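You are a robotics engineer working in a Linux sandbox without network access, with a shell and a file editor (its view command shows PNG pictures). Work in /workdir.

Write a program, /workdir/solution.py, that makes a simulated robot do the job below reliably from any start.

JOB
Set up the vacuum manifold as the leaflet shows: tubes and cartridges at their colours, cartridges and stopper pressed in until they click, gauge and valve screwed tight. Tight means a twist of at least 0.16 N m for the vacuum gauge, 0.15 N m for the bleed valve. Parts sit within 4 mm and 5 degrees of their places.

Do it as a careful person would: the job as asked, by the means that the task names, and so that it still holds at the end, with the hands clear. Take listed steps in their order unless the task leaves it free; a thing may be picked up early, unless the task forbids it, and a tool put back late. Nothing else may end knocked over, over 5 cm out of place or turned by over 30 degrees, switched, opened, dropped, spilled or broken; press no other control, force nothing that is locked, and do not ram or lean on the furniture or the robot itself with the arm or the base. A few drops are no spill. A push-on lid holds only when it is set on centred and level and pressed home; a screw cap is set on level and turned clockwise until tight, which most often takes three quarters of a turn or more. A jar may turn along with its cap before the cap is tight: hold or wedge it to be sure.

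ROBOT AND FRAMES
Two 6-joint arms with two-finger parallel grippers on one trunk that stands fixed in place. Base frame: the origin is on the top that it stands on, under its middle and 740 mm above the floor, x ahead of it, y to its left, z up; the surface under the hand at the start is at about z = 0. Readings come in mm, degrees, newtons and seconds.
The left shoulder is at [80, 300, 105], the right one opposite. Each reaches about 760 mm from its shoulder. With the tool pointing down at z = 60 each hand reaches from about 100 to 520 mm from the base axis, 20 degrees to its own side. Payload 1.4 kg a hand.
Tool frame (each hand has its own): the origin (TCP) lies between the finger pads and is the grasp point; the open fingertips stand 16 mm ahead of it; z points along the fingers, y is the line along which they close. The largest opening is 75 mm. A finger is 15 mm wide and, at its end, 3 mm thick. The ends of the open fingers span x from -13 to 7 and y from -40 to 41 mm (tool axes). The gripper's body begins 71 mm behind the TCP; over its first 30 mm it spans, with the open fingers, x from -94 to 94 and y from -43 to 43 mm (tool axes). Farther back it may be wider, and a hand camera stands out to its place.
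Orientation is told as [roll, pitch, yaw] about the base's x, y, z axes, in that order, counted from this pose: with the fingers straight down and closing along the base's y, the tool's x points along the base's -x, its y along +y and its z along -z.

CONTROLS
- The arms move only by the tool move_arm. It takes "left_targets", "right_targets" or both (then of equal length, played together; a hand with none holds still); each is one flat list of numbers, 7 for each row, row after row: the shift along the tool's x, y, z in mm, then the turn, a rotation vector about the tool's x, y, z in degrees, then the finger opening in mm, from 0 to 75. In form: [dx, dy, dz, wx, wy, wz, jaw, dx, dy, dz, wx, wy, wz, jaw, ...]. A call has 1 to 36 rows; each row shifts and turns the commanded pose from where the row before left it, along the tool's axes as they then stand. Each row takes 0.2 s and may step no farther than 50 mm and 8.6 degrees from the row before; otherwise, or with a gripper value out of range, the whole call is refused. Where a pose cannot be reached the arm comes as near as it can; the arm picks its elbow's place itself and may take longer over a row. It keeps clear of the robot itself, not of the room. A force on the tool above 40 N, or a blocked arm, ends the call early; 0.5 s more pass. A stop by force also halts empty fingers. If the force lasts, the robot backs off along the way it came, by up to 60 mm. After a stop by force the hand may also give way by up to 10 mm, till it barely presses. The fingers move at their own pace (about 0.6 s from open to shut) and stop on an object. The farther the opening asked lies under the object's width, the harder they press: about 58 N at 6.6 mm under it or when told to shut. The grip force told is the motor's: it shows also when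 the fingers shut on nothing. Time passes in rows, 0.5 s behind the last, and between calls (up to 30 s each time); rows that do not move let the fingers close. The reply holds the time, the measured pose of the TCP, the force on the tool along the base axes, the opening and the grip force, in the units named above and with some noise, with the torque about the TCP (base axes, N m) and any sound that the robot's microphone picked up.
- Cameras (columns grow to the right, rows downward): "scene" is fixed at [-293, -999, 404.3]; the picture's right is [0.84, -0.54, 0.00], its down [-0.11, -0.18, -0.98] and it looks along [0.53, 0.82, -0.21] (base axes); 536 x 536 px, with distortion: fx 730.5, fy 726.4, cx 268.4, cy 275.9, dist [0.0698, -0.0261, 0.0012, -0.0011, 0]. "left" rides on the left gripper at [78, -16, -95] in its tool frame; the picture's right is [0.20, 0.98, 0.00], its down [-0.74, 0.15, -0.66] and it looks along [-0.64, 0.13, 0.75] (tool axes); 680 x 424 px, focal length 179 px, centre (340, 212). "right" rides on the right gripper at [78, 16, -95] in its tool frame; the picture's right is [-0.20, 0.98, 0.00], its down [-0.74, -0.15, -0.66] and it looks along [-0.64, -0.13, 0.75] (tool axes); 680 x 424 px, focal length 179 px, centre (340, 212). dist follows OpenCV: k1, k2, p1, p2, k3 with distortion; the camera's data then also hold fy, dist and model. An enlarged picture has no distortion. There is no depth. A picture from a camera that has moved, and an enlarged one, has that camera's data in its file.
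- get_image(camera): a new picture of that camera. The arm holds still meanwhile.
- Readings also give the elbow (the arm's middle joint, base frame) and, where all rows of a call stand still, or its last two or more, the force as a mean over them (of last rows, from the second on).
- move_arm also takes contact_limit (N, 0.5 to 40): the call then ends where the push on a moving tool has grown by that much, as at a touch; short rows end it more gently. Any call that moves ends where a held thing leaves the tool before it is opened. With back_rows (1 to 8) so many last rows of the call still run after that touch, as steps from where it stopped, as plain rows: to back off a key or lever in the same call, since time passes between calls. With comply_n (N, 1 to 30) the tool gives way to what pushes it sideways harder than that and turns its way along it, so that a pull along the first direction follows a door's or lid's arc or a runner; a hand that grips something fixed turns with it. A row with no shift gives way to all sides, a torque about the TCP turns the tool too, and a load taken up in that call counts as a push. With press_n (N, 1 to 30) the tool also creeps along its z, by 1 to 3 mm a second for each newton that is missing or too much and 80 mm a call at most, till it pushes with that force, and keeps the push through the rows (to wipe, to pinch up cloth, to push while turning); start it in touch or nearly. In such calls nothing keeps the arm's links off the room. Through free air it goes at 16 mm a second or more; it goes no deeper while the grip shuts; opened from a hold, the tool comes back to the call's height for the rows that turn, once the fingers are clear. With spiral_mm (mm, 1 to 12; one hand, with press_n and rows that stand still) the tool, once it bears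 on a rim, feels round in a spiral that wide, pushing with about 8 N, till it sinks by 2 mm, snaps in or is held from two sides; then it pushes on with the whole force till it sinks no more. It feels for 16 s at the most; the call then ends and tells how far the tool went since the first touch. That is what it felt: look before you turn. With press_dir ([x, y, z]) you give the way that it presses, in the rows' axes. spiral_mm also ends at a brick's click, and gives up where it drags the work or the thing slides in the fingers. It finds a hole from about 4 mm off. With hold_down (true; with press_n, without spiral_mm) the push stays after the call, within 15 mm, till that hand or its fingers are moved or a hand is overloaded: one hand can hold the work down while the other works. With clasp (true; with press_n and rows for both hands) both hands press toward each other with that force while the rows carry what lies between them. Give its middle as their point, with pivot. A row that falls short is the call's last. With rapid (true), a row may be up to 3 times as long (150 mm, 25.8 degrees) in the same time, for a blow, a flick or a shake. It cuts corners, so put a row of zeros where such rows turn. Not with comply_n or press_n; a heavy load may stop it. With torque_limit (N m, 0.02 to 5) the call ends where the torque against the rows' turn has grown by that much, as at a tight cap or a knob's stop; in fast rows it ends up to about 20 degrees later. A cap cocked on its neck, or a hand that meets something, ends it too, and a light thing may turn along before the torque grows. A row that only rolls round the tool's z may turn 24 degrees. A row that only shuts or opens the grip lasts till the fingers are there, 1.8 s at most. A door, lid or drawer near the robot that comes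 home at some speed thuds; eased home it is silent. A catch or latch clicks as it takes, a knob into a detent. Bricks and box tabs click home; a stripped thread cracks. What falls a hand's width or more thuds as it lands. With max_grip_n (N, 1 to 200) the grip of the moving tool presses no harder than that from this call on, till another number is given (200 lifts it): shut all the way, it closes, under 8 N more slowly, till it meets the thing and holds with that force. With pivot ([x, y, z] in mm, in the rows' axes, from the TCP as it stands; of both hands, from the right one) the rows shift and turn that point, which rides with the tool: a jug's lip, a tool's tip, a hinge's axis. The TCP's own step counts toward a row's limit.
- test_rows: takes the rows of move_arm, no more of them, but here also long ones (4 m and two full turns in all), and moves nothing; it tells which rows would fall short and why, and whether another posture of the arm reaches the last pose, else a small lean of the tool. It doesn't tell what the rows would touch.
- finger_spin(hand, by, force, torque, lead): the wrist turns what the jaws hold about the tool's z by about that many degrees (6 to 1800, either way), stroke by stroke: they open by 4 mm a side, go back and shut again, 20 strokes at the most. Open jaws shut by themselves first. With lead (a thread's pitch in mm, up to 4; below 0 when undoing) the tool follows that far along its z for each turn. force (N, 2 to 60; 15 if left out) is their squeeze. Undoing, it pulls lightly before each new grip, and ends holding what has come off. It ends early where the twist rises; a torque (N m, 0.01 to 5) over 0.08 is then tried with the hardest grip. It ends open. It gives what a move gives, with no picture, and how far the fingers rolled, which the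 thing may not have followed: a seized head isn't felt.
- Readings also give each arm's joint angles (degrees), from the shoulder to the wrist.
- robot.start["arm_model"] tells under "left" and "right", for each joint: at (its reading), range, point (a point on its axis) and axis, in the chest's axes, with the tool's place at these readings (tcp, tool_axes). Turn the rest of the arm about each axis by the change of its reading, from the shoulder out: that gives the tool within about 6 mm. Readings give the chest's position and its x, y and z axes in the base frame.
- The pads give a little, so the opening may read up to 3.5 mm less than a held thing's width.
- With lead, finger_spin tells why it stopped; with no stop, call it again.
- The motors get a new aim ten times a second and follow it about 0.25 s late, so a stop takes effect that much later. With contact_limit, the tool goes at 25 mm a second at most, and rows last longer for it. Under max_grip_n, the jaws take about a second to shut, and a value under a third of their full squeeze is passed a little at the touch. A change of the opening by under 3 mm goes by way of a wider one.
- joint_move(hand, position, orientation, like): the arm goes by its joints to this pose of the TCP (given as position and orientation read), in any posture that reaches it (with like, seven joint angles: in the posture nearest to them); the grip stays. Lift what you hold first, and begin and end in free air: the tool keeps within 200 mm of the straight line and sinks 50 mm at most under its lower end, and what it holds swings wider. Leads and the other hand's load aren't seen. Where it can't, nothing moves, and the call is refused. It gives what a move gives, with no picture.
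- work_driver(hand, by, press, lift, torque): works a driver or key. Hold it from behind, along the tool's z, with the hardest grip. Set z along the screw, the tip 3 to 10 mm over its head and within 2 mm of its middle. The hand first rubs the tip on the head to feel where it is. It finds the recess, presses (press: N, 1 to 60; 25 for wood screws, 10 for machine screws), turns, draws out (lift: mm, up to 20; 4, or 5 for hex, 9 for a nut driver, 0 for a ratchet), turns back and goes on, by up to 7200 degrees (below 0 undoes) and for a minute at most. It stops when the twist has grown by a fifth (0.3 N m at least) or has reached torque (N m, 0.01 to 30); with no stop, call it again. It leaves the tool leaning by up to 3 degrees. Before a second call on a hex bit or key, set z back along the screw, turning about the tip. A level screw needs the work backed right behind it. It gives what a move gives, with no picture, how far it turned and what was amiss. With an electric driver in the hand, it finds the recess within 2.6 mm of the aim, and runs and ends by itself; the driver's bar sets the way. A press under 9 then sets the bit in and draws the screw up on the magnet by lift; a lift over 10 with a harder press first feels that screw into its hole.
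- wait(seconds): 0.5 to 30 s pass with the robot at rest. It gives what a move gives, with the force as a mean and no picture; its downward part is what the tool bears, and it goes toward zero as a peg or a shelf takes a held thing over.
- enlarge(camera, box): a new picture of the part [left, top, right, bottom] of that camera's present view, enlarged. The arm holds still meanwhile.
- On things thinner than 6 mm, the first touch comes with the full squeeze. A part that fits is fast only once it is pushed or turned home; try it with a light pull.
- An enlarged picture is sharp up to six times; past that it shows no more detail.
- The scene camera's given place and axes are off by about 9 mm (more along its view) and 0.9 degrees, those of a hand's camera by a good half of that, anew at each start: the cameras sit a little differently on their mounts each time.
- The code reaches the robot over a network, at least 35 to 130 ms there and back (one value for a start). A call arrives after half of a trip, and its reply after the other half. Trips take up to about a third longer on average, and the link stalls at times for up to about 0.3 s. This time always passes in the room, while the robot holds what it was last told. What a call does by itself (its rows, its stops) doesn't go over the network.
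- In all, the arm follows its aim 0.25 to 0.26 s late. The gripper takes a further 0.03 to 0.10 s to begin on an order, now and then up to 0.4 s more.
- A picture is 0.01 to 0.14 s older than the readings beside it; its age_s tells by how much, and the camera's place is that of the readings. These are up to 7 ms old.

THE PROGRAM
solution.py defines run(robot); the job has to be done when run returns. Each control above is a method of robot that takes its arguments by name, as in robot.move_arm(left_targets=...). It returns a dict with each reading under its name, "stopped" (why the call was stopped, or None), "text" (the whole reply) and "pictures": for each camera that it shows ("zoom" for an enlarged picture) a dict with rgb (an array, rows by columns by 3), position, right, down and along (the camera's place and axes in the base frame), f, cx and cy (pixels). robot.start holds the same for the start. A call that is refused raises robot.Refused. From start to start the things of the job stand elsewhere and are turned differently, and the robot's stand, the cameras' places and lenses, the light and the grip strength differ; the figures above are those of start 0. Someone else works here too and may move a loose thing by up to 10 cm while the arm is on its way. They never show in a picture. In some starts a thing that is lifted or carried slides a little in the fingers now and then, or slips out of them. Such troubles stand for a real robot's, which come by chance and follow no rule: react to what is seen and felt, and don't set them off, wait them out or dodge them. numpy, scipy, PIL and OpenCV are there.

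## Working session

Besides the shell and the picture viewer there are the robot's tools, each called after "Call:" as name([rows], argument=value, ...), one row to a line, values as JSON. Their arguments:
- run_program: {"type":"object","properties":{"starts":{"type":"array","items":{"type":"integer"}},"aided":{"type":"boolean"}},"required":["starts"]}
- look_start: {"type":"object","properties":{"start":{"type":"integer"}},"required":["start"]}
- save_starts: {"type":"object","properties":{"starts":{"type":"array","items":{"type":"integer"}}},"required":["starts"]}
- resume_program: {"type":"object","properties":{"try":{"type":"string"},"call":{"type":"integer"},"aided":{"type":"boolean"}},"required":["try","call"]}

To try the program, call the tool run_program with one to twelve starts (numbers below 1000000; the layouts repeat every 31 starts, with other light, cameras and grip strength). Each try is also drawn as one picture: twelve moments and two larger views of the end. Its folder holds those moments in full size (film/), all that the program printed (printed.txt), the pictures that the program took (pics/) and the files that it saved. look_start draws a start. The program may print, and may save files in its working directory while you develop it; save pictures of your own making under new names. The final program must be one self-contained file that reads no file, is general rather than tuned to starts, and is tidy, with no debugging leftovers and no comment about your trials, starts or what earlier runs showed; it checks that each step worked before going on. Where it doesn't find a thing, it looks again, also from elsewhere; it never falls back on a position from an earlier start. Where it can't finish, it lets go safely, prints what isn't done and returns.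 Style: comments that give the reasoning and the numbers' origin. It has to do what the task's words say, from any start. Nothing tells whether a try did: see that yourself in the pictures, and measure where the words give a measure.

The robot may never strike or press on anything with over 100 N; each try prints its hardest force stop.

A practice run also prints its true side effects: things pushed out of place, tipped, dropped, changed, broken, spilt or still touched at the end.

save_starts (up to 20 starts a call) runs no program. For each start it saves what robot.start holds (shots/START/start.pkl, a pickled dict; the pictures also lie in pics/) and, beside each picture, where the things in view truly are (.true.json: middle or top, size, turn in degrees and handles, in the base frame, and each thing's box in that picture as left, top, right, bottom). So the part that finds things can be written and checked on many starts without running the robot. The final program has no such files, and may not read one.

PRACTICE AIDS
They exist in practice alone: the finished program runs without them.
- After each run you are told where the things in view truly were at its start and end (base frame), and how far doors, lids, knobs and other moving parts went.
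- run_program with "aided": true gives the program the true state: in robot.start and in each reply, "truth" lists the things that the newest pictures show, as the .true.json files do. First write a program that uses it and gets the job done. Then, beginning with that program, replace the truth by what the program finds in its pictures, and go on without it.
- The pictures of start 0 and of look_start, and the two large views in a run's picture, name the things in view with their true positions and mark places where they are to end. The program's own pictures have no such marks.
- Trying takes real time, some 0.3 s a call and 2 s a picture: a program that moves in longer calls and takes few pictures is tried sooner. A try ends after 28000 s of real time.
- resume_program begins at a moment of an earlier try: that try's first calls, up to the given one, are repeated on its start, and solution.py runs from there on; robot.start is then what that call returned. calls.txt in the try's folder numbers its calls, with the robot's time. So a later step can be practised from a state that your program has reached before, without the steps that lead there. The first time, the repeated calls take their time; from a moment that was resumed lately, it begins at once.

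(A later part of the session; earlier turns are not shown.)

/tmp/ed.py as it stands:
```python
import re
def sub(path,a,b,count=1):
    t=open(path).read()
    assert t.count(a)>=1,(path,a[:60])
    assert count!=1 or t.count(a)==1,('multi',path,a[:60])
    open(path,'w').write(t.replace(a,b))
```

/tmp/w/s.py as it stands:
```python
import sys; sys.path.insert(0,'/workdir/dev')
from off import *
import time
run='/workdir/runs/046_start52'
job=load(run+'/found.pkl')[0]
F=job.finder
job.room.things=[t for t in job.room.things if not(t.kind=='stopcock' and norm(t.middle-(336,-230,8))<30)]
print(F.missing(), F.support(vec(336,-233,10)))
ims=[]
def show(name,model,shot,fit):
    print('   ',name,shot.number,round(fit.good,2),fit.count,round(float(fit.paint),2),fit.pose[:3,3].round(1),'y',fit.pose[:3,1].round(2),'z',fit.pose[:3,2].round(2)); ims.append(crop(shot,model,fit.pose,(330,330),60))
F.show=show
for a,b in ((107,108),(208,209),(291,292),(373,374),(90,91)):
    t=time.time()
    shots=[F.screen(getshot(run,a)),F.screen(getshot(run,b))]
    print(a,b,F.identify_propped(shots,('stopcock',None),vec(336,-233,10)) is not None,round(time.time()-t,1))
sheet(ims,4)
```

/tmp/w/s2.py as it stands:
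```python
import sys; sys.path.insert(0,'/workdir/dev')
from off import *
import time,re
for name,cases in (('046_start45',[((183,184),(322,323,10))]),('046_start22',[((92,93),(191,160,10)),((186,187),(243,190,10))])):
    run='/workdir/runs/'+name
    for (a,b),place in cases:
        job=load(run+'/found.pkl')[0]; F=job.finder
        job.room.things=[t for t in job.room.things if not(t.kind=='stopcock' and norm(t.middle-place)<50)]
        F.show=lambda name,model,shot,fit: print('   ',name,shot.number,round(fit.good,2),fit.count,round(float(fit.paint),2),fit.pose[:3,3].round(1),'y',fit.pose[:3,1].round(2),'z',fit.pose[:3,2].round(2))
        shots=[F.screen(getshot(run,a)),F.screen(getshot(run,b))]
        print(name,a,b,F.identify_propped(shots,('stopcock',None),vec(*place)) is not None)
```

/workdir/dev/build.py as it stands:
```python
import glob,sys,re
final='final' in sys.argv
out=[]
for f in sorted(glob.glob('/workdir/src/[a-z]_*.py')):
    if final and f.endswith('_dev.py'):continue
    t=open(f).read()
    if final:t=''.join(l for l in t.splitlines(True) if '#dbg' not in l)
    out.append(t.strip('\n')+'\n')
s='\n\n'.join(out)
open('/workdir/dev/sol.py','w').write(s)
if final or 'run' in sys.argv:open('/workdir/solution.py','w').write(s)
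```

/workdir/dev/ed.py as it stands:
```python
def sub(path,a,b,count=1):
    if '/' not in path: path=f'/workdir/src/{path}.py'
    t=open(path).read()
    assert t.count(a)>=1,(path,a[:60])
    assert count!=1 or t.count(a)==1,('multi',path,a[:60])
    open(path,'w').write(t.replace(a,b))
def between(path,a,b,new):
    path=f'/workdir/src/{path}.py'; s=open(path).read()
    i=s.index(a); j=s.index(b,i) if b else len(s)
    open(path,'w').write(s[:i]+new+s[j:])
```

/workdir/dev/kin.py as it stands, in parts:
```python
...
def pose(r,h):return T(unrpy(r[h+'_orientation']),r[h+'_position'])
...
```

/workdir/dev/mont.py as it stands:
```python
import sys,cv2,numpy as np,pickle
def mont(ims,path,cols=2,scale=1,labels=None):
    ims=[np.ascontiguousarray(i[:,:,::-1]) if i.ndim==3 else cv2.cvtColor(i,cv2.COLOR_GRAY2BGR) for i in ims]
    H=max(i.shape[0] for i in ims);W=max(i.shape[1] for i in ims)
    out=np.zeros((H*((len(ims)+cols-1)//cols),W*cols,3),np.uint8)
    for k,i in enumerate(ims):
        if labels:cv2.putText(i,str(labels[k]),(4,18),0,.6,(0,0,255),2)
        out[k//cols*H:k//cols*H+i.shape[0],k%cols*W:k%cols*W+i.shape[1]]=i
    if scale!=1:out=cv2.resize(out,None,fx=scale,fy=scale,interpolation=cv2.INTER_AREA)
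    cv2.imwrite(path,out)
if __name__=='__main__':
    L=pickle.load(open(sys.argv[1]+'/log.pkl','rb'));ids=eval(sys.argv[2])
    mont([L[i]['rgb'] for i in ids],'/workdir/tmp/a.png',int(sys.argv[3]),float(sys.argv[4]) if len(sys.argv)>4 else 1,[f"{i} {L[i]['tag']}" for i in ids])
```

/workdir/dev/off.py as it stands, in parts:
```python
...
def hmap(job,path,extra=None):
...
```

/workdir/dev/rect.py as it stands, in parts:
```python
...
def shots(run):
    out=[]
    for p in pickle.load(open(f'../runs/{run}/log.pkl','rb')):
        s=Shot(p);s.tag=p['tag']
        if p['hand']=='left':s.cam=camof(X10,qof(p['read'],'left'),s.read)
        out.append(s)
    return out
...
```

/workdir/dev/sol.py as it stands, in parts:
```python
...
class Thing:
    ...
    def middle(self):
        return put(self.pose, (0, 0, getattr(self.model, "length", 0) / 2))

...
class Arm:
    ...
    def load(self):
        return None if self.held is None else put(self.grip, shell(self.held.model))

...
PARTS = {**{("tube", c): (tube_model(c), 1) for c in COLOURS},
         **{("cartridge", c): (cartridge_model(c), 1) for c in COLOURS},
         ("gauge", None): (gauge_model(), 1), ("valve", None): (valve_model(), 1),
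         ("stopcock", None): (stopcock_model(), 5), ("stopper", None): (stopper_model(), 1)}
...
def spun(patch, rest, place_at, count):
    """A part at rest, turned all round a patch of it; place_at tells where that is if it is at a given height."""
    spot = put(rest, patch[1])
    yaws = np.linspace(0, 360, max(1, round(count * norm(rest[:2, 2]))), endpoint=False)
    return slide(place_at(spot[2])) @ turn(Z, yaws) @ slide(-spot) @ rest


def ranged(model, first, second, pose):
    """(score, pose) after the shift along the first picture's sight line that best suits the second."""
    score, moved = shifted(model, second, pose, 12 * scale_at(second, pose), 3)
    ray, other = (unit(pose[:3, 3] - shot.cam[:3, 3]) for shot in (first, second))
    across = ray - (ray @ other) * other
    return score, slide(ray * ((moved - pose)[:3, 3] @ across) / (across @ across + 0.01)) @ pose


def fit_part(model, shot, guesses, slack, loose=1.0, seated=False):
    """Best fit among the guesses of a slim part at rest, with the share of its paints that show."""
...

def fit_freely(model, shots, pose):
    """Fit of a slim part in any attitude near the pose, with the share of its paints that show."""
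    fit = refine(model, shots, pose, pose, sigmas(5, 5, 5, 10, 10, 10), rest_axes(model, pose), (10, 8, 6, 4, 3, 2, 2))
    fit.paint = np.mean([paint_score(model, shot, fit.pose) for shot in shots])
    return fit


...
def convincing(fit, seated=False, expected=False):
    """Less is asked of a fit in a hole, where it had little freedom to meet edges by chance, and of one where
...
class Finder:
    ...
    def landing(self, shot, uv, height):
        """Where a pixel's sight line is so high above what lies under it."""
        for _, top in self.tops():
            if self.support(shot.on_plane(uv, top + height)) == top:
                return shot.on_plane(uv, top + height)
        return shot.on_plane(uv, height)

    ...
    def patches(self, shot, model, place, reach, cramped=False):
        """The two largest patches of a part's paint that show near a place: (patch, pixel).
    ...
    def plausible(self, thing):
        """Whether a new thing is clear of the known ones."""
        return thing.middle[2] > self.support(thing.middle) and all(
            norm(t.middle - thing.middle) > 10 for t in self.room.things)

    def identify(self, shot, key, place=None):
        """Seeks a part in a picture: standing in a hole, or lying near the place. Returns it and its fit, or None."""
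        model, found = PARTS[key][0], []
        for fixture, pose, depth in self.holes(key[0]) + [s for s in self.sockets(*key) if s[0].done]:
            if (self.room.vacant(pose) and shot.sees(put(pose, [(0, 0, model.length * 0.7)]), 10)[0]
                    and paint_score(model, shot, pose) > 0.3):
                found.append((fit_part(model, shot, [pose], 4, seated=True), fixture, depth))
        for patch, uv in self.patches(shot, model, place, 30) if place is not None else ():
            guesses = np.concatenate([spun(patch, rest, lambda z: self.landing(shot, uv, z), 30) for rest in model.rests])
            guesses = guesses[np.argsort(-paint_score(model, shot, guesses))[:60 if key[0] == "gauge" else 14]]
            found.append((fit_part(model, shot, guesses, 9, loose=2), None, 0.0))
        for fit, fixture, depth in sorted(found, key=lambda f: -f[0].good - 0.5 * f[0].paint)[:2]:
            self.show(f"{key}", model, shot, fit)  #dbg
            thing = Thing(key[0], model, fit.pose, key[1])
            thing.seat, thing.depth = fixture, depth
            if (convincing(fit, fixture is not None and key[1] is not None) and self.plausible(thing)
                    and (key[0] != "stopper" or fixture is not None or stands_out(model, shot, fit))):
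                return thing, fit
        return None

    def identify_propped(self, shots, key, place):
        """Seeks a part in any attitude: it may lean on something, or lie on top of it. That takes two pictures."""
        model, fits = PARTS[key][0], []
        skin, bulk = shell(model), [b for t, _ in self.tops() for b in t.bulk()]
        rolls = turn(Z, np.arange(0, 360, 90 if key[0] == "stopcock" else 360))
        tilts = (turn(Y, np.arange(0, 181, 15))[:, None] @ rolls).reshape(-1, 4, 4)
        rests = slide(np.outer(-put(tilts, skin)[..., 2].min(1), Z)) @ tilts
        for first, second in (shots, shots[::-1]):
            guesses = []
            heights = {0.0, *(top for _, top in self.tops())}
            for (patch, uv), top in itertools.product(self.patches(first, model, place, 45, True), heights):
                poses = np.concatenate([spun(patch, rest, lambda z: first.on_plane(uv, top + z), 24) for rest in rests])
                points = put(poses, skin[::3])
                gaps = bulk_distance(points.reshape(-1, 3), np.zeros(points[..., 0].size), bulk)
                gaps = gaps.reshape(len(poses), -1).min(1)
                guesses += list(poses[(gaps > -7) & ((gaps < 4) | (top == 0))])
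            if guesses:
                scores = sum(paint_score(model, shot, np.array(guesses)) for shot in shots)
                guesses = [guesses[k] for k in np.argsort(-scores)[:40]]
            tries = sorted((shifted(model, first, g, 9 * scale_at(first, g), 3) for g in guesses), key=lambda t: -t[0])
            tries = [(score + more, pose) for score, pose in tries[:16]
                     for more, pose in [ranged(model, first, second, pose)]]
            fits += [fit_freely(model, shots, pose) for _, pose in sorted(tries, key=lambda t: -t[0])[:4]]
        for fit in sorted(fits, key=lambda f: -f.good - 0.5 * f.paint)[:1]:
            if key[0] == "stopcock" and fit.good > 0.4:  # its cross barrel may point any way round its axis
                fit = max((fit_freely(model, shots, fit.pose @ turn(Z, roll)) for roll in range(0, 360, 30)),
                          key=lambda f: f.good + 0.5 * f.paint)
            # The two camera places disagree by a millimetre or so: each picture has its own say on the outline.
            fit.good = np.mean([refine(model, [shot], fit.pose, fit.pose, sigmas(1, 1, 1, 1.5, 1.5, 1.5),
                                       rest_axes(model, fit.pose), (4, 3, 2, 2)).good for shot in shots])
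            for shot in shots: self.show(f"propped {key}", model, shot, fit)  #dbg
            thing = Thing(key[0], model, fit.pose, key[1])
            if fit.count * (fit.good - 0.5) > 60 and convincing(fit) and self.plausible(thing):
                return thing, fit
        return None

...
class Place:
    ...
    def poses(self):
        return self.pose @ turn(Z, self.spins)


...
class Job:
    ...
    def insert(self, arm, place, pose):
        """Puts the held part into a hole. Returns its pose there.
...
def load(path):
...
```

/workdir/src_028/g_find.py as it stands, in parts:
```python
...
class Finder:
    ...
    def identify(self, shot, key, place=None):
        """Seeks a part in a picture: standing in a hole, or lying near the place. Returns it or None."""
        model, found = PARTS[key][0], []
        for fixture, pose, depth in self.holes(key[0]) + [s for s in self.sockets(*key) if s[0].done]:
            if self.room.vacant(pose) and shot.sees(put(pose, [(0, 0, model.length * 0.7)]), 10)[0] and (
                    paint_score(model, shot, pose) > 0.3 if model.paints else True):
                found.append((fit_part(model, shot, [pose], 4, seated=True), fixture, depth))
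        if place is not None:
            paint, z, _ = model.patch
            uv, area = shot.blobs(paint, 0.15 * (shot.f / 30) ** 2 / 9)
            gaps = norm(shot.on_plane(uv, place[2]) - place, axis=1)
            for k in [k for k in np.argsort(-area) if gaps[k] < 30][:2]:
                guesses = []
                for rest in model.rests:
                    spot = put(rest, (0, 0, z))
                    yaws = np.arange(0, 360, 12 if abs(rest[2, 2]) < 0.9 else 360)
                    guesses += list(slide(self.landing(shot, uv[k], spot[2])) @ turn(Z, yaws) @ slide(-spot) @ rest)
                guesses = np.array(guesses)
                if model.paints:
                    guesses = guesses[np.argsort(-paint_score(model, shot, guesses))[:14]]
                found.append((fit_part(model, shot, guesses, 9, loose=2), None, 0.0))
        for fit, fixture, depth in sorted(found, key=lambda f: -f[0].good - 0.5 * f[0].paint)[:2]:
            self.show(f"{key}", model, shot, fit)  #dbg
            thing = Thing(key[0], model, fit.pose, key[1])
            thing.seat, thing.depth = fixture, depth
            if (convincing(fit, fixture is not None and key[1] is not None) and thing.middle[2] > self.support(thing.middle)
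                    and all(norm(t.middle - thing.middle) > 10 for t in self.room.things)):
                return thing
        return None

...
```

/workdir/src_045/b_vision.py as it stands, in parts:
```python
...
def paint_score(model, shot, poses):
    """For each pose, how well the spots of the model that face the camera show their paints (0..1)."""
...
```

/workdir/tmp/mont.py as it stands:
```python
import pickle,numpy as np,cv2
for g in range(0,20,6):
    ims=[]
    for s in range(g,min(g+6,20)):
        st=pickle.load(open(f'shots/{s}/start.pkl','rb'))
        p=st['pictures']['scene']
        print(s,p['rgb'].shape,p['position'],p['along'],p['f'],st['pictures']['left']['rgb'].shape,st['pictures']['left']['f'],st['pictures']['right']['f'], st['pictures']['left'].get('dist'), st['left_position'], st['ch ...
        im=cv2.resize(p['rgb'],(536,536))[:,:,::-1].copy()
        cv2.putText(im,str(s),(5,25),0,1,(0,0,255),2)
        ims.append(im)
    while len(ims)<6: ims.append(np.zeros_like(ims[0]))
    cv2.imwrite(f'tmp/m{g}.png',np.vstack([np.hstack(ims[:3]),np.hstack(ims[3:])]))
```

```bash
cd /workdir; grep -n "def sees" -B1 -A8 src/b_vision.py; grep -n "^def hidden" -A22 src/*.py | cut -c1-150; cat > /tmp/w/e3.py <<'E'
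import sys; sys.path.insert(0,'/workdir/dev')
from ed import *
sub('g_find','''                guesses += list(poses[(gaps > -7) & ((gaps < 4) | (top == 0))])
            if guesses:
                scores = sum(paint_score(model, shot, np.array(guesses)) for shot in shots)
                guesses = [guesses[k] for k in np.argsort(-scores)[:40]]
            tries''','''                guesses += best_painted(model, unscreened, poses[(gaps > -7) & ((gaps < 4) | (top == 0))], 40)
            guesses = best_painted(model, shots, guesses, 60)
            tries''')
sub('g_find','''        for first, second in (shots, shots[::-1]):
            guesses = []
''','''        unscreened = [copy.copy(shot) for shot in shots]  # for a quick first choice among thousands
        for shot in unscreened:
            shot.screens = []
        for first, second in (shots, shots[::-1]):
            guesses = []
''')
sub('g_find','''def fit_freely(model, shots, pose):''','''def best_painted(model, shots, poses, count):
    """So many of the poses: those at which the model's paints show best."""
    scores = sum(paint_score(model, shot, np.array(poses)) for shot in shots) if len(poses) else np.zeros(0)
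    return [poses[k] for k in np.argsort(-scores)[:count]]


def fit_freely(model, shots, pose):''')
sub('g_find','''            guesses = guesses[np.argsort(-paint_score(model, shot, guesses))[:60 if key[0] == "gauge" else 14]]
''','''            guesses = best_painted(model, [shot], guesses, 60 if key[0] == "gauge" else 14)
''')
E
python3 /tmp/w/e3.py; python3 dev/build.py;  python3 /tmp/w/s.py | awk 'NR==1 || NR%3!=0'; python3 /tmp/w/s2.py
```

```text
35-
36:    def sees(self, points, border=0):
37-        local = put(inv(self.cam), points)
38-        return (local[:, 2] > 20) & self.inside(self.pixels(local), border) & ~hidden(
39-            local, np.zeros(3), self.screens, -1.0)
40-
41-    def on_plane(self, uv, z):
42-        """Where the sight lines through the pixels meet the height z."""
43-        flat = (np.asarray(uv, float) - self.centre) / self.f
44-        rays = np.concatenate([flat, np.ones_like(flat[..., :1])], -1) @ self.cam[:3, :3].T
src/a_geo.py:134:def hidden(points, eye, solids, shrink=0.25):
src/a_geo.py-135-    """Which points have one of the convex solids between them and the eye."""
src/a_geo.py-136-    out = np.zeros(len(points), bool)
src/a_geo.py-137-    for planes in solids:
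src/a_geo.py-138-        a = points @ planes[:, :3].T + planes[:, 3] + shrink
src/a_geo.py-139-        b = (eye - points) @ planes[:, :3].T
src/a_geo.py-140-        t = -a / np.where(abs(b) < 1e-9, 1e-9, b)
src/a_geo.py-141-        out |= np.maximum(np.where(b < 0, t, 0).max(1), 0) < np.minimum(np.where(b >= 0, t, 1).min(1), 1)
src/a_geo.py-142-    return out
src/a_geo.py-143-
src/a_geo.py-144-
src/a_geo.py-145-# ---------------------------------------------------------------------------------------------
src/a_geo.py-146-# Arm kinematics. Link lengths and joint ranges are those of the robot's arm_model.
src/a_geo.py-147-# side is +1 for the left arm and -1 for the right, which is its mirror image.
src/a_geo.py-148-
src/a_geo.py-149-JOINT_LOW = vec(-148, -88, 2, -88, 2, -118)
src/a_geo.py-150-JOINT_HIGH = vec(173, 118, 175, 88, 178, 118)
src/a_geo.py-151-UPPER_ARM, FOREARM, FOREARM_RISE, WRIST = 264.0, 245.0, 60.0, 74.0
src/a_geo.py-152-FLANGE_TO_TOOL = slide(166.3, 0, -43.96) @ turn(Y, 90)
src/a_geo.py-153-TOOL_DOWN = turn(Y, 180)
src/a_geo.py-154-
src/a_geo.py-155-
src/a_geo.py-156-def arm_base(side):
[('stopcock', None)] 0.0
    propped ('stopcock', None) 107 0.76 455 0.68 [ 337.5 -206.1    3. ] y [ 0.4 -0.3 -0.9] z [-0.1 -1.   0.3]
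107 108 True 4.6
    propped ('stopcock', None) 208 0.46 65 0.27 [ 280.4 -224.2   25.4] y [ 0.1  1.  -0. ] z [ 1.  -0.1 -0.1]
208 209 False 5.1
    propped ('stopcock', None) 291 0.82 409 0.64 [ 336.7 -206.6    2.9] y [ 0.3 -0.3 -0.9] z [-0.1 -0.9  0.3]
291 292 True 5.5
    propped ('stopcock', None) 373 0.51 300 0.59 [ 337.6 -203.3    2.7] y [-0.1 -0.1 -1. ] z [-0.2 -1.   0.1]
373 374 False 4.8
    propped ('stopcock', None) 90 0.68 451 0.66 [ 338.5 -207.5    4.1] y [ 0.5 -0.3 -0.8] z [-0.1 -0.9  0.3]
90 91 False 4.4
    propped ('stopcock', None) 183 0.81 486 0.84 [322.2 322.8   7.4] y [1.  0.1 0.2] z [ 0.1 -1.   0. ]
    propped ('stopcock', None) 184 0.81 486 0.84 [322.2 322.8   7.4] y [1.  0.1 0.2] z [ 0.1 -1.   0. ]
046_start45 183 184 True
    propped ('stopcock', None) 92 0.88 477 0.98 [191.3 144.1   7.2] y [-0.8  0.6  0.2] z [ 0.6  0.8 -0. ]
    propped ('stopcock', None) 93 0.88 477 0.98 [191.3 144.1   7.2] y [-0.8  0.6  0.2] z [ 0.6  0.8 -0. ]
046_start22 92 93 True
    propped ('stopcock', None) 186 0.91 471 0.96 [190.6 144.9   6.2] y [-0.8  0.6  0.2] z [ 0.6  0.8 -0. ]
    propped ('stopcock', None) 187 0.91 471 0.96 [190.6 144.9   6.2] y [-0.8  0.6  0.2] z [ 0.6  0.8 -0. ]
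046_start22 186 187 True
```

```bash
cd /workdir; cat > /tmp/w/e4.py <<'E'
import sys; sys.path.insert(0,'/workdir/dev')
from ed import *
sub('g_find','''        for patch, uv in self.patches(shot, model, place, 30) if place is not None else ():
            guesses = np.concatenate([spun(patch, rest, lambda z: self.landing(shot, uv, z), 30) for rest in model.rests])
            guesses = best_painted(model, [shot], guesses, 60 if key[0] == "gauge" else 14)
            found.append((fit_part(model, shot, guesses, 9, loose=2), None, 0.0))
''','''        if place is not None:
            found += [(fit, None, 0.0) for fit in self.lying_fits(shot, key, place)]
''')
sub('g_find','''    def identify(self, shot, key, place=None):''','''    def lying_fits(self, shot, key, place):
        """Fits of a part that lies flat, one for each patch of its paint near the place."""
        model, fits = PARTS[key][0], []
        for patch, uv in self.patches(shot, model, place, 30):
            guesses = np.concatenate([spun(patch, rest, lambda z: self.landing(shot, uv, z), 30) for rest in model.rests])
            guesses = best_painted(model, [shot], guesses, 60 if key[0] == "gauge" else 14)
            fits.append(fit_part(model, shot, guesses, 9, loose=2))
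        return fits

    def identify(self, shot, key, place=None):''')
sub('g_find','''            fits += [fit_freely(model, shots, pose) for _, pose in sorted(tries, key=lambda t: -t[0])[:4]]
''','''            starts = [pose for _, pose in sorted(tries, key=lambda t: -t[0])[:4]]
            starts += [ranged(model, first, second, f.pose)[1] for f in self.lying_fits(first, key, place) if f.good > 0.55]
            fits += [fit_freely(model, shots, pose) for pose in starts]
''')
sub('g_find','''            if fit.count * (fit.good - 0.5) > 60 and convincing(fit) and self.plausible(thing):
''','''            # So many edges met in two pictures are no chance; the paints are then needed only to tell colours apart.
            if fit.count * (fit.good - 0.5) > 60 and convincing(fit, expected=key[1] is None) and self.plausible(thing):
''')
E
python3 /tmp/w/e4.py; python3 dev/build.py;  python3 /tmp/w/s.py | awk 'NR==1 || NR%3!=0'; python3 /tmp/w/s2.py | grep 046; cat dev/conf.py
```

```text
[('stopcock', None)] 0.0
    propped ('stopcock', None) 107 0.76 455 0.68 [ 337.5 -206.1    3. ] y [ 0.4 -0.3 -0.9] z [-0.1 -1.   0.3]
107 108 True 5.7
    propped ('stopcock', None) 208 0.46 65 0.27 [ 280.4 -224.2   25.4] y [ 0.1  1.  -0. ] z [ 1.  -0.1 -0.1]
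208 209 False 5.8
    propped ('stopcock', None) 291 0.82 409 0.64 [ 336.7 -206.6    2.9] y [ 0.3 -0.3 -0.9] z [-0.1 -0.9  0.3]
291 292 True 6.5
    propped ('stopcock', None) 373 0.84 392 0.63 [ 336.6 -205.9    5.4] y [ 0.3 -0.3 -0.9] z [-0.1 -1.   0.3]
373 374 True 5.7
    propped ('stopcock', None) 90 0.68 451 0.66 [ 338.5 -207.5    4.1] y [ 0.5 -0.3 -0.8] z [-0.1 -0.9  0.3]
90 91 True 4.8
046_start45 183 184 True
046_start22 92 93 True
046_start22 186 187 True
RESUME, SURVEY = None, False
DROPS = {52: dict(gauge="block", stopcock="block", stopper="lid"), 58: dict(valve="lid", stopper="block", stopcock="lid"), 59: dict(gauge="block", cartridge="block", tube="block", stopcock="stand")}
```

```bash
cd /workdir; nproc; (timeout 300 python3 dev/fake.py -q 028_start16 | tail -4) & (timeout 300 python3 dev/fake.py -q 046_start24 | tail -8) & wait
```

```text
2
the yellow cartridge has clicked
  624 blue cartridge cost 17.9 right slant 0 w 0 at [377. 200.   9.]
the blue cartridge has clicked
028_start16 calls 663 rows 3357 cpu 75
```

```bash
cd /workdir; cat dev/fake.py | head -90; timeout 100 python3 -u dev/fake.py -q 046_start24 > /tmp/w/f24.txt 2>&1; tail -20 /tmp/w/f24.txt
```

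```text
"""Kinematic dry run of the job on a found.pkl: vision stubbed."""
import sys; sys.path.insert(0,'/workdir/dev')
from off import *
import os,time,traceback
os.makedirs('/tmp/w/fake',exist_ok=True); os.chdir('/tmp/w/fake')
class Refused(Exception): pass
class Fake:
    Refused=Refused; start={}
    def __init__(s,job):
        s.job=job; s.pose={a.name:a.command for a in job.arms}; s.w={a.name:a.width for a in job.arms}; s.strokes=0; s.rows=0
    def move_arm(s,**kw):
        name='left' if 'left_targets' in kw else 'right'; rows=np.reshape(kw[name+'_targets'],(-1,7)); stopped=None
        arm=[a for a in s.job.arms if a.name==name][0]
        assert len(rows)<=36
        if 'torque_limit' in kw:
            s.strokes+=1
            if s.strokes%11==0: rows=rows[:3]; stopped='torque'
        for r in rows:
            assert norm(r[:3])<=50 and norm(r[3:6])<=8.6,r
            nxt=s.pose[name]@exp6(np.r_[r[:3],np.radians(r[3:6])]); s.rows+=1
            if margin(inverse(arm.side,nxt))<-10:
                print('   UNREACHABLE',DEV['calls'],inverse(arm.side,s.pose[name]),[f.name for f in traceback.extract_stack()[-8:-2]],nxt[:3,3].round(),margin(inverse(arm.side,s.pose[name]))); stopped='out of reach'; break
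            s.pose[name]=nxt
        s.w[name]=rows[-1,6] if rows[-1,6]>0 else getattr(s,'width',0)
        out=dict(stopped=stopped,text='heard: snap' if arm.held is not None and arm.held.kind in('stopper','cartridge') and s.snap else '',time=0)
        for a in s.job.arms:
            p=s.pose[a.name]; q=np.nan_to_num(inverse(a.side,p))
            out.update({a.name+'_position':p[:3,3],a.name+'_orientation':Rotation.from_matrix((p@inv(TOOL_DOWN))[:3,:3]).as_euler('xyz',degrees=True),
              a.name+'_joint angles':np.insert(q,2,0),a.name+'_width':s.w[a.name],a.name+'_grasp_force':50,a.name+'_contact_force':[0,0,0],a.name+'_ft_torque':[0,0,.4]})
        return out
    snap=True
def fake(path,quiet=False):
    job=load(path)[0]; DEV['calls']=0
    open('say.txt','w').close()
    if job.finder.overview and 'found' in path: job.room.chart(job.finder.overview)
    f=Fake(job); r=Counted(f)
    for a in job.arms: a.robot=r; a.note=lambda *a: None
    F=job.finder; job.twists=collections.Counter()
    F.check=lambda *a,**k: True; F.check_grip=lambda *a,**k: True; F.check_large=lambda arm,t,*a: Fit(t.pose); F.take_aim=lambda arm,seat,pose: pose
    F.came_along=lambda *a: False; F.refind=lambda *a: None; F.acquaint=lambda *a: None; F.missing=lambda: []
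    pick=job.pick
    def p(arm,thing,grip,tool):
        f.width=(grip.width or 15)-1; c=DEV.get('cost',(0,))[0]
        if not quiet or c>10: print(f"  {DEV['calls']} {thing.name} cost {c:.1f} {arm.name} slant {grip.slant:.0f} w {grip.width:.0f} at",thing.middle.round())
        DEV['cost']=(0,)
        return pick(arm,thing,grip,tool)
    job.pick=p
    DEV['mark']=lambda *a: None; sol.dump=lambda *a,**k: None
    t=time.time()
    try:
        [a.choose_aside() for a in job.arms]; job.assemble(); job.withdraw()
    except Trouble as e: print('STOP',e)
    print(path.split('/')[-2],'calls',DEV['calls'],'rows',f.rows,'cpu',round(time.time()-t))
    return job
if __name__=='__main__':
    for r in sys.argv[1:]:
        if r!='-q': fake('/workdir/runs/'+r+('' if r.endswith('pkl') else '/found.pkl'),'-q' in sys.argv)
the valve is tight at 0.40 N m
  211 gauge cost 14.3 left slant 0 w 0 at [ 368. -209.   26.]
the gauge is tight at 0.40 N m
  324 stopcock cost 11.0 left slant 0 w 0 at [451.  30.   7.]
trying anew: no grip takes the stopcock
  418 stopper cost 12.2 right slant -92 w 15 at [ 179. -383.    7.]
the stopper has clicked
trying anew: no grip takes the stopcock
trying anew: the stopcock cannot be taken where it seems to be
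```

```bash
cd /workdir; cat runs/046_start24/printed.txt | head -30; grep -n "plan stopcock\|TROUBLE" runs/046_start24/say.txt | cut -c1-120; grep "plan stopcock\|TROUBLE" /tmp/w/fake/say.txt | cut -c1-120 | tail -20; python3 - <<'E'
import sys; sys.path.insert(0,'/workdir/dev')
from off import *
job=load('/workdir/runs/046_start24/found.pkl')[0]
for t in job.room.things: print(t.name,t.middle.round(),t.pose[:3,2].round(2),t.seat and t.seat.kind)
hmap(job,'/tmp/w/m.png')
E
```

```text
missing [('cartridge', 'yellow')] []
missing [('cartridge', 'yellow')] []
CHECKPOINT found call 340 cpu 65 
the valve is tight at 0.45 N m
the gauge is tight at 0.35 N m
trying anew: the stopcock does not show at its place
trying anew: no grip takes the stopcock
trying anew: the right arm was stopped: out of reach
trying anew: no grip takes the stopcock
trying anew: the right arm was stopped: out of reach
trying anew: the stopcock cannot be taken where it seems to be
trying anew: the stopcock does not show where it was left
trying anew: the stopcock does not show where it was left
the stopper has clicked
trying anew: the stopper does not show where it was left
the red cartridge has clicked
the blue cartridge has clicked
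the purple cartridge has clicked
the green cartridge has clicked
the yellow cartridge has clicked
CHECKPOINT end call 1347 cpu 306 {'move_arm': (829, 2588, 5816), 'enlarge': (481, 559, 0), 'get_image': (37, 52, 0)}
not done: [] rss 436
585:[734] plan stopcock 1.2 hops 1 right slant -42 w 22 31.0 first 0.5
643:[776] plan stopcock 11.1 hops 2 left slant 0 w 0 34.0 first 3.8
646:[779] TROUBLE the stopcock does not show at its place
654:[789] TROUBLE no grip takes the stopcock
656:[789] plan stopcock 8.3 hops 2 right slant 92 w 22 31.0 first 0.5
679:[809] plan stopcock 1.3 hops 1 left slant -42 w 22 31.0 first 0.5
764:[874] TROUBLE the right arm was stopped: out of reach
766:[875] plan stopcock 8.6 hops 2 right slant 115 w 22 31.0 first 0.5
789:[894] plan stopcock 1.6 hops 1 left slant -42 w 22 31.0 first 0.5
827:[922] plan stopcock 11.6 hops 2 right slant 0 w 0 28.0 first 3.7
847:[941] plan stopcock 1.9 hops 1 right slant -42 w 22 31.0 first 0.5
905:[982] TROUBLE no grip takes the stopcock
911:[986] TROUBLE the right arm was stopped: out of reach
913:[987] TROUBLE the stopcock cannot be taken where it seems to be
916:[989] plan stopcock 12.3 hops 2 right slant 0 w 0 38.0 first 3.9
938:[1012] TROUBLE the stopcock does not show where it was left
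945:[1019] plan stopcock 8.9 hops 2 left slant -70 w 22 31.0 first 0.5
970:[1041] plan stopcock 1.9 hops 1 left slant -42 w 22 31.0 first 0.5
1023:[1082] TROUBLE the stopcock does not show where it was left
1100:[1145] TROUBLE the stopper does not show where it was left
[293] plan stopcock 1.2 hops 1 right slant -42 w 22 31.0 first 0.5
[324] plan stopcock 11.0 hops 2 left slant 0 w 0 34.0 first 3.6
[340] plan stopcock 1.3 hops 1 left slant -42 w 22 31.0 first 0.5
[371] TROUBLE no grip takes the stopcock
[371] plan stopcock 8.4 hops 2 right slant 92 w 22 31.0 first 0.5
[386] plan stopcock 1.4 hops 1 left slant -42 w 22 31.0 first 0.5
[453] plan stopcock 9.0 hops 2 right slant 103 w 22 31.0 first 0.7
[468] plan stopcock 1.9 hops 1 left slant -42 w 22 31.0 first 0.5
[489] TROUBLE no grip takes the stopcock
[490] TROUBLE the stopcock cannot be taken where it seems to be
block [ 251. -260.    0.] [0. 0. 1.] None
rack [211. 404.  -1.] [0. 0. 1.] None
lid [422. 374.  -1.] [0. 0. 1.] None
stand [ 442. -257.    0.] [0. 0. 1.] None
tank [337.  18.  -1.] [0. 0. 1.] None
red tube [ 466. -257.   54.] [-0. -0.  1.] stand
yellow tube [ 469. -345.   54.] [-0.  0.  1.] stand
green tube [ 463. -169.   54.] [-0. -0.  1.] stand
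blue tube [ 467. -301.   54.] [-0.  0.  1.] stand
purple tube [ 464. -213.   54.] [-0. -0.  1.] stand
red cartridge [ 419. -302.   42.] [-0. -0.  1.] stand
blue cartridge [ 416. -215.   42.] [-0. -0.  1.] stand
purple cartridge [ 418. -259.   42.] [-0. -0.  1.] stand
valve [ 282. -302.   44.] [-0.  0.  1.] block
stopcock [224.  27.   7.] [-0.8 -0.6  0. ] None
stopcock [451.  30.   7.] [-0.9 -0.5  0. ] None
gauge [ 368. -209.   26.] [-0. -0. -1.] None
stopcock [ 459. -112.    1.] [-0.9  0.3  0. ] None
stopcock [ 422. -442.    6.] [ 0.6  0.8 -0. ] None
stopper [ 179. -383.    7.] [-1.  -0.3 -0. ] None
stopcock [ 523. -291.    6.] [ 0.4 -0.9 -0. ] None
green cartridge [ 300. -431.    9.] [-0.8 -0.5  0. ] None
yellow cartridge [425. -92.   9.] [ 0.7 -0.8  0. ] None
```

View /tmp/w/m.png

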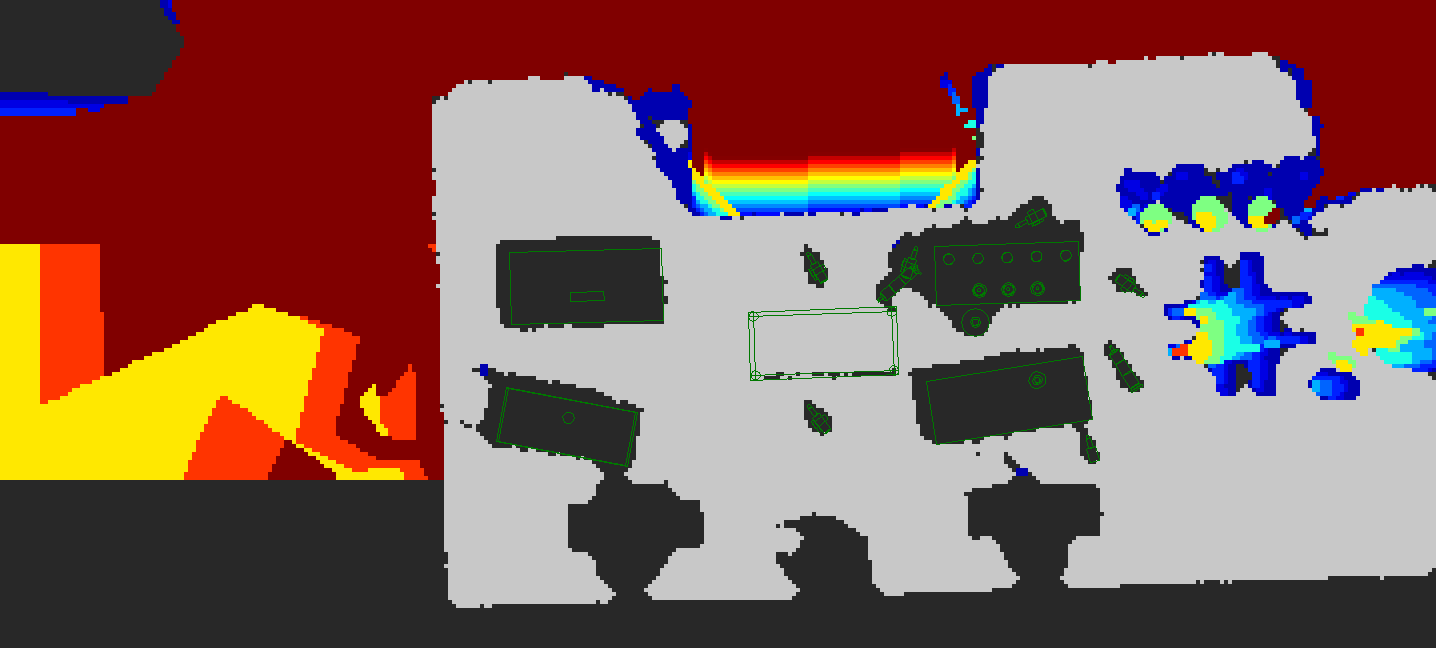

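```bash
cd /workdir; rm -rf src_047; cp -r src src_047; python3 dev/build.py final; python3 -c "
import solution; print('import ok', solution.run)"; wc -l solution.py; grep -nE "dbg|DEV|say\(|self\.show|self\.log|self\.note|open\(" solution.py; awk 'length>125{print FILENAME": "FNR": "length}' solution.py; python3 -m pyflakes solution.py 2>/dev/null | head; python3 - <<'E'
import ast,builtins
t=ast.parse(open('/workdir/solution.py').read())
import importlib.util,sys
sys.path.insert(0,'/workdir'); import solution
names={n.id for n in ast.walk(t) if isinstance(n,ast.Name) and isinstance(n.ctx,ast.Load)}
stored={n.id for n in ast.walk(t) if isinstance(n,ast.Name) and not isinstance(n.ctx,ast.Load)}|{a.arg for n in ast.walk(t) if isinstance(n,ast.arguments) for a in n.args+n.kwonlyargs+[x for x in (n.vararg,n.kwarg) if x]}|{n.name for n in ast.walk(t) if isinstance(n,(ast.FunctionDef,ast.ExceptHandler))}
print('undefined',names-stored-set(dir(solution))-set(dir(builtins)))
E
sed -n '/def identify_propped/,/return None/p' solution.py
```

```text
import ok <function run at 0x7f4d95552160>
3191 solution.py
undefined set()
    def identify_propped(self, shots, key, place):
        """Seeks a part in any attitude: it may lean on something, or lie on top of it. That takes two pictures."""
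        model, fits = PARTS[key][0], []
        skin, bulk = shell(model), [b for t, _ in self.tops() for b in t.bulk()]
        rolls = turn(Z, np.arange(0, 360, 90 if key[0] == "stopcock" else 360))
        tilts = (turn(Y, np.arange(0, 181, 15))[:, None] @ rolls).reshape(-1, 4, 4)
        rests = slide(np.outer(-put(tilts, skin)[..., 2].min(1), Z)) @ tilts
        unscreened = [copy.copy(shot) for shot in shots]  # for a quick first choice among thousands
        for shot in unscreened:
            shot.screens = []
        for first, second in (shots, shots[::-1]):
            guesses = []
            heights = {0.0, *(top for _, top in self.tops())}
            for (patch, uv), top in itertools.product(self.patches(first, model, place, 45, True), heights):
                poses = np.concatenate([spun(patch, rest, lambda z: first.on_plane(uv, top + z), 24) for rest in rests])
                points = put(poses, skin[::3])
                gaps = bulk_distance(points.reshape(-1, 3), np.zeros(points[..., 0].size), bulk)
                gaps = gaps.reshape(len(poses), -1).min(1)
                guesses += best_painted(model, unscreened, poses[(gaps > -7) & ((gaps < 4) | (top == 0))], 40)
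            guesses = best_painted(model, shots, guesses, 60)
            tries = sorted((shifted(model, first, g, 9 * scale_at(first, g), 3) for g in guesses), key=lambda t: -t[0])
            tries = [(score + more, pose) for score, pose in tries[:16]
                     for more, pose in [ranged(model, first, second, pose)]]
            starts = [pose for _, pose in sorted(tries, key=lambda t: -t[0])[:4]]
            starts += [ranged(model, first, second, f.pose)[1] for f in self.lying_fits(first, key, place) if f.good > 0.55]
            fits += [fit_freely(model, shots, pose) for pose in starts]
        for fit in sorted(fits, key=lambda f: -f.good - 0.5 * f.paint)[:1]:
            if key[0] == "stopcock" and fit.good > 0.4:  # its cross barrel may point any way round its axis
                fit = max((fit_freely(model, shots, fit.pose @ turn(Z, roll)) for roll in range(0, 360, 30)),
                          key=lambda f: f.good + 0.5 * f.paint)
            # The two camera places disagree by a millimetre or so: each picture has its own say on the outline.
            fit.good = np.mean([refine(model, [shot], fit.pose, fit.pose, sigmas(1, 1, 1, 1.5, 1.5, 1.5),
                                       rest_axes(model, fit.pose), (4, 3, 2, 2)).good for shot in shots])
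            thing = Thing(key[0], model, fit.pose, key[1])
            # So many edges met in two pictures are no chance; the paints are then needed only to tell colours apart.
            if fit.count * (fit.good - 0.5) > 60 and convincing(fit, expected=key[1] is None) and self.plausible(thing):
                return thing, fit
        return None
```

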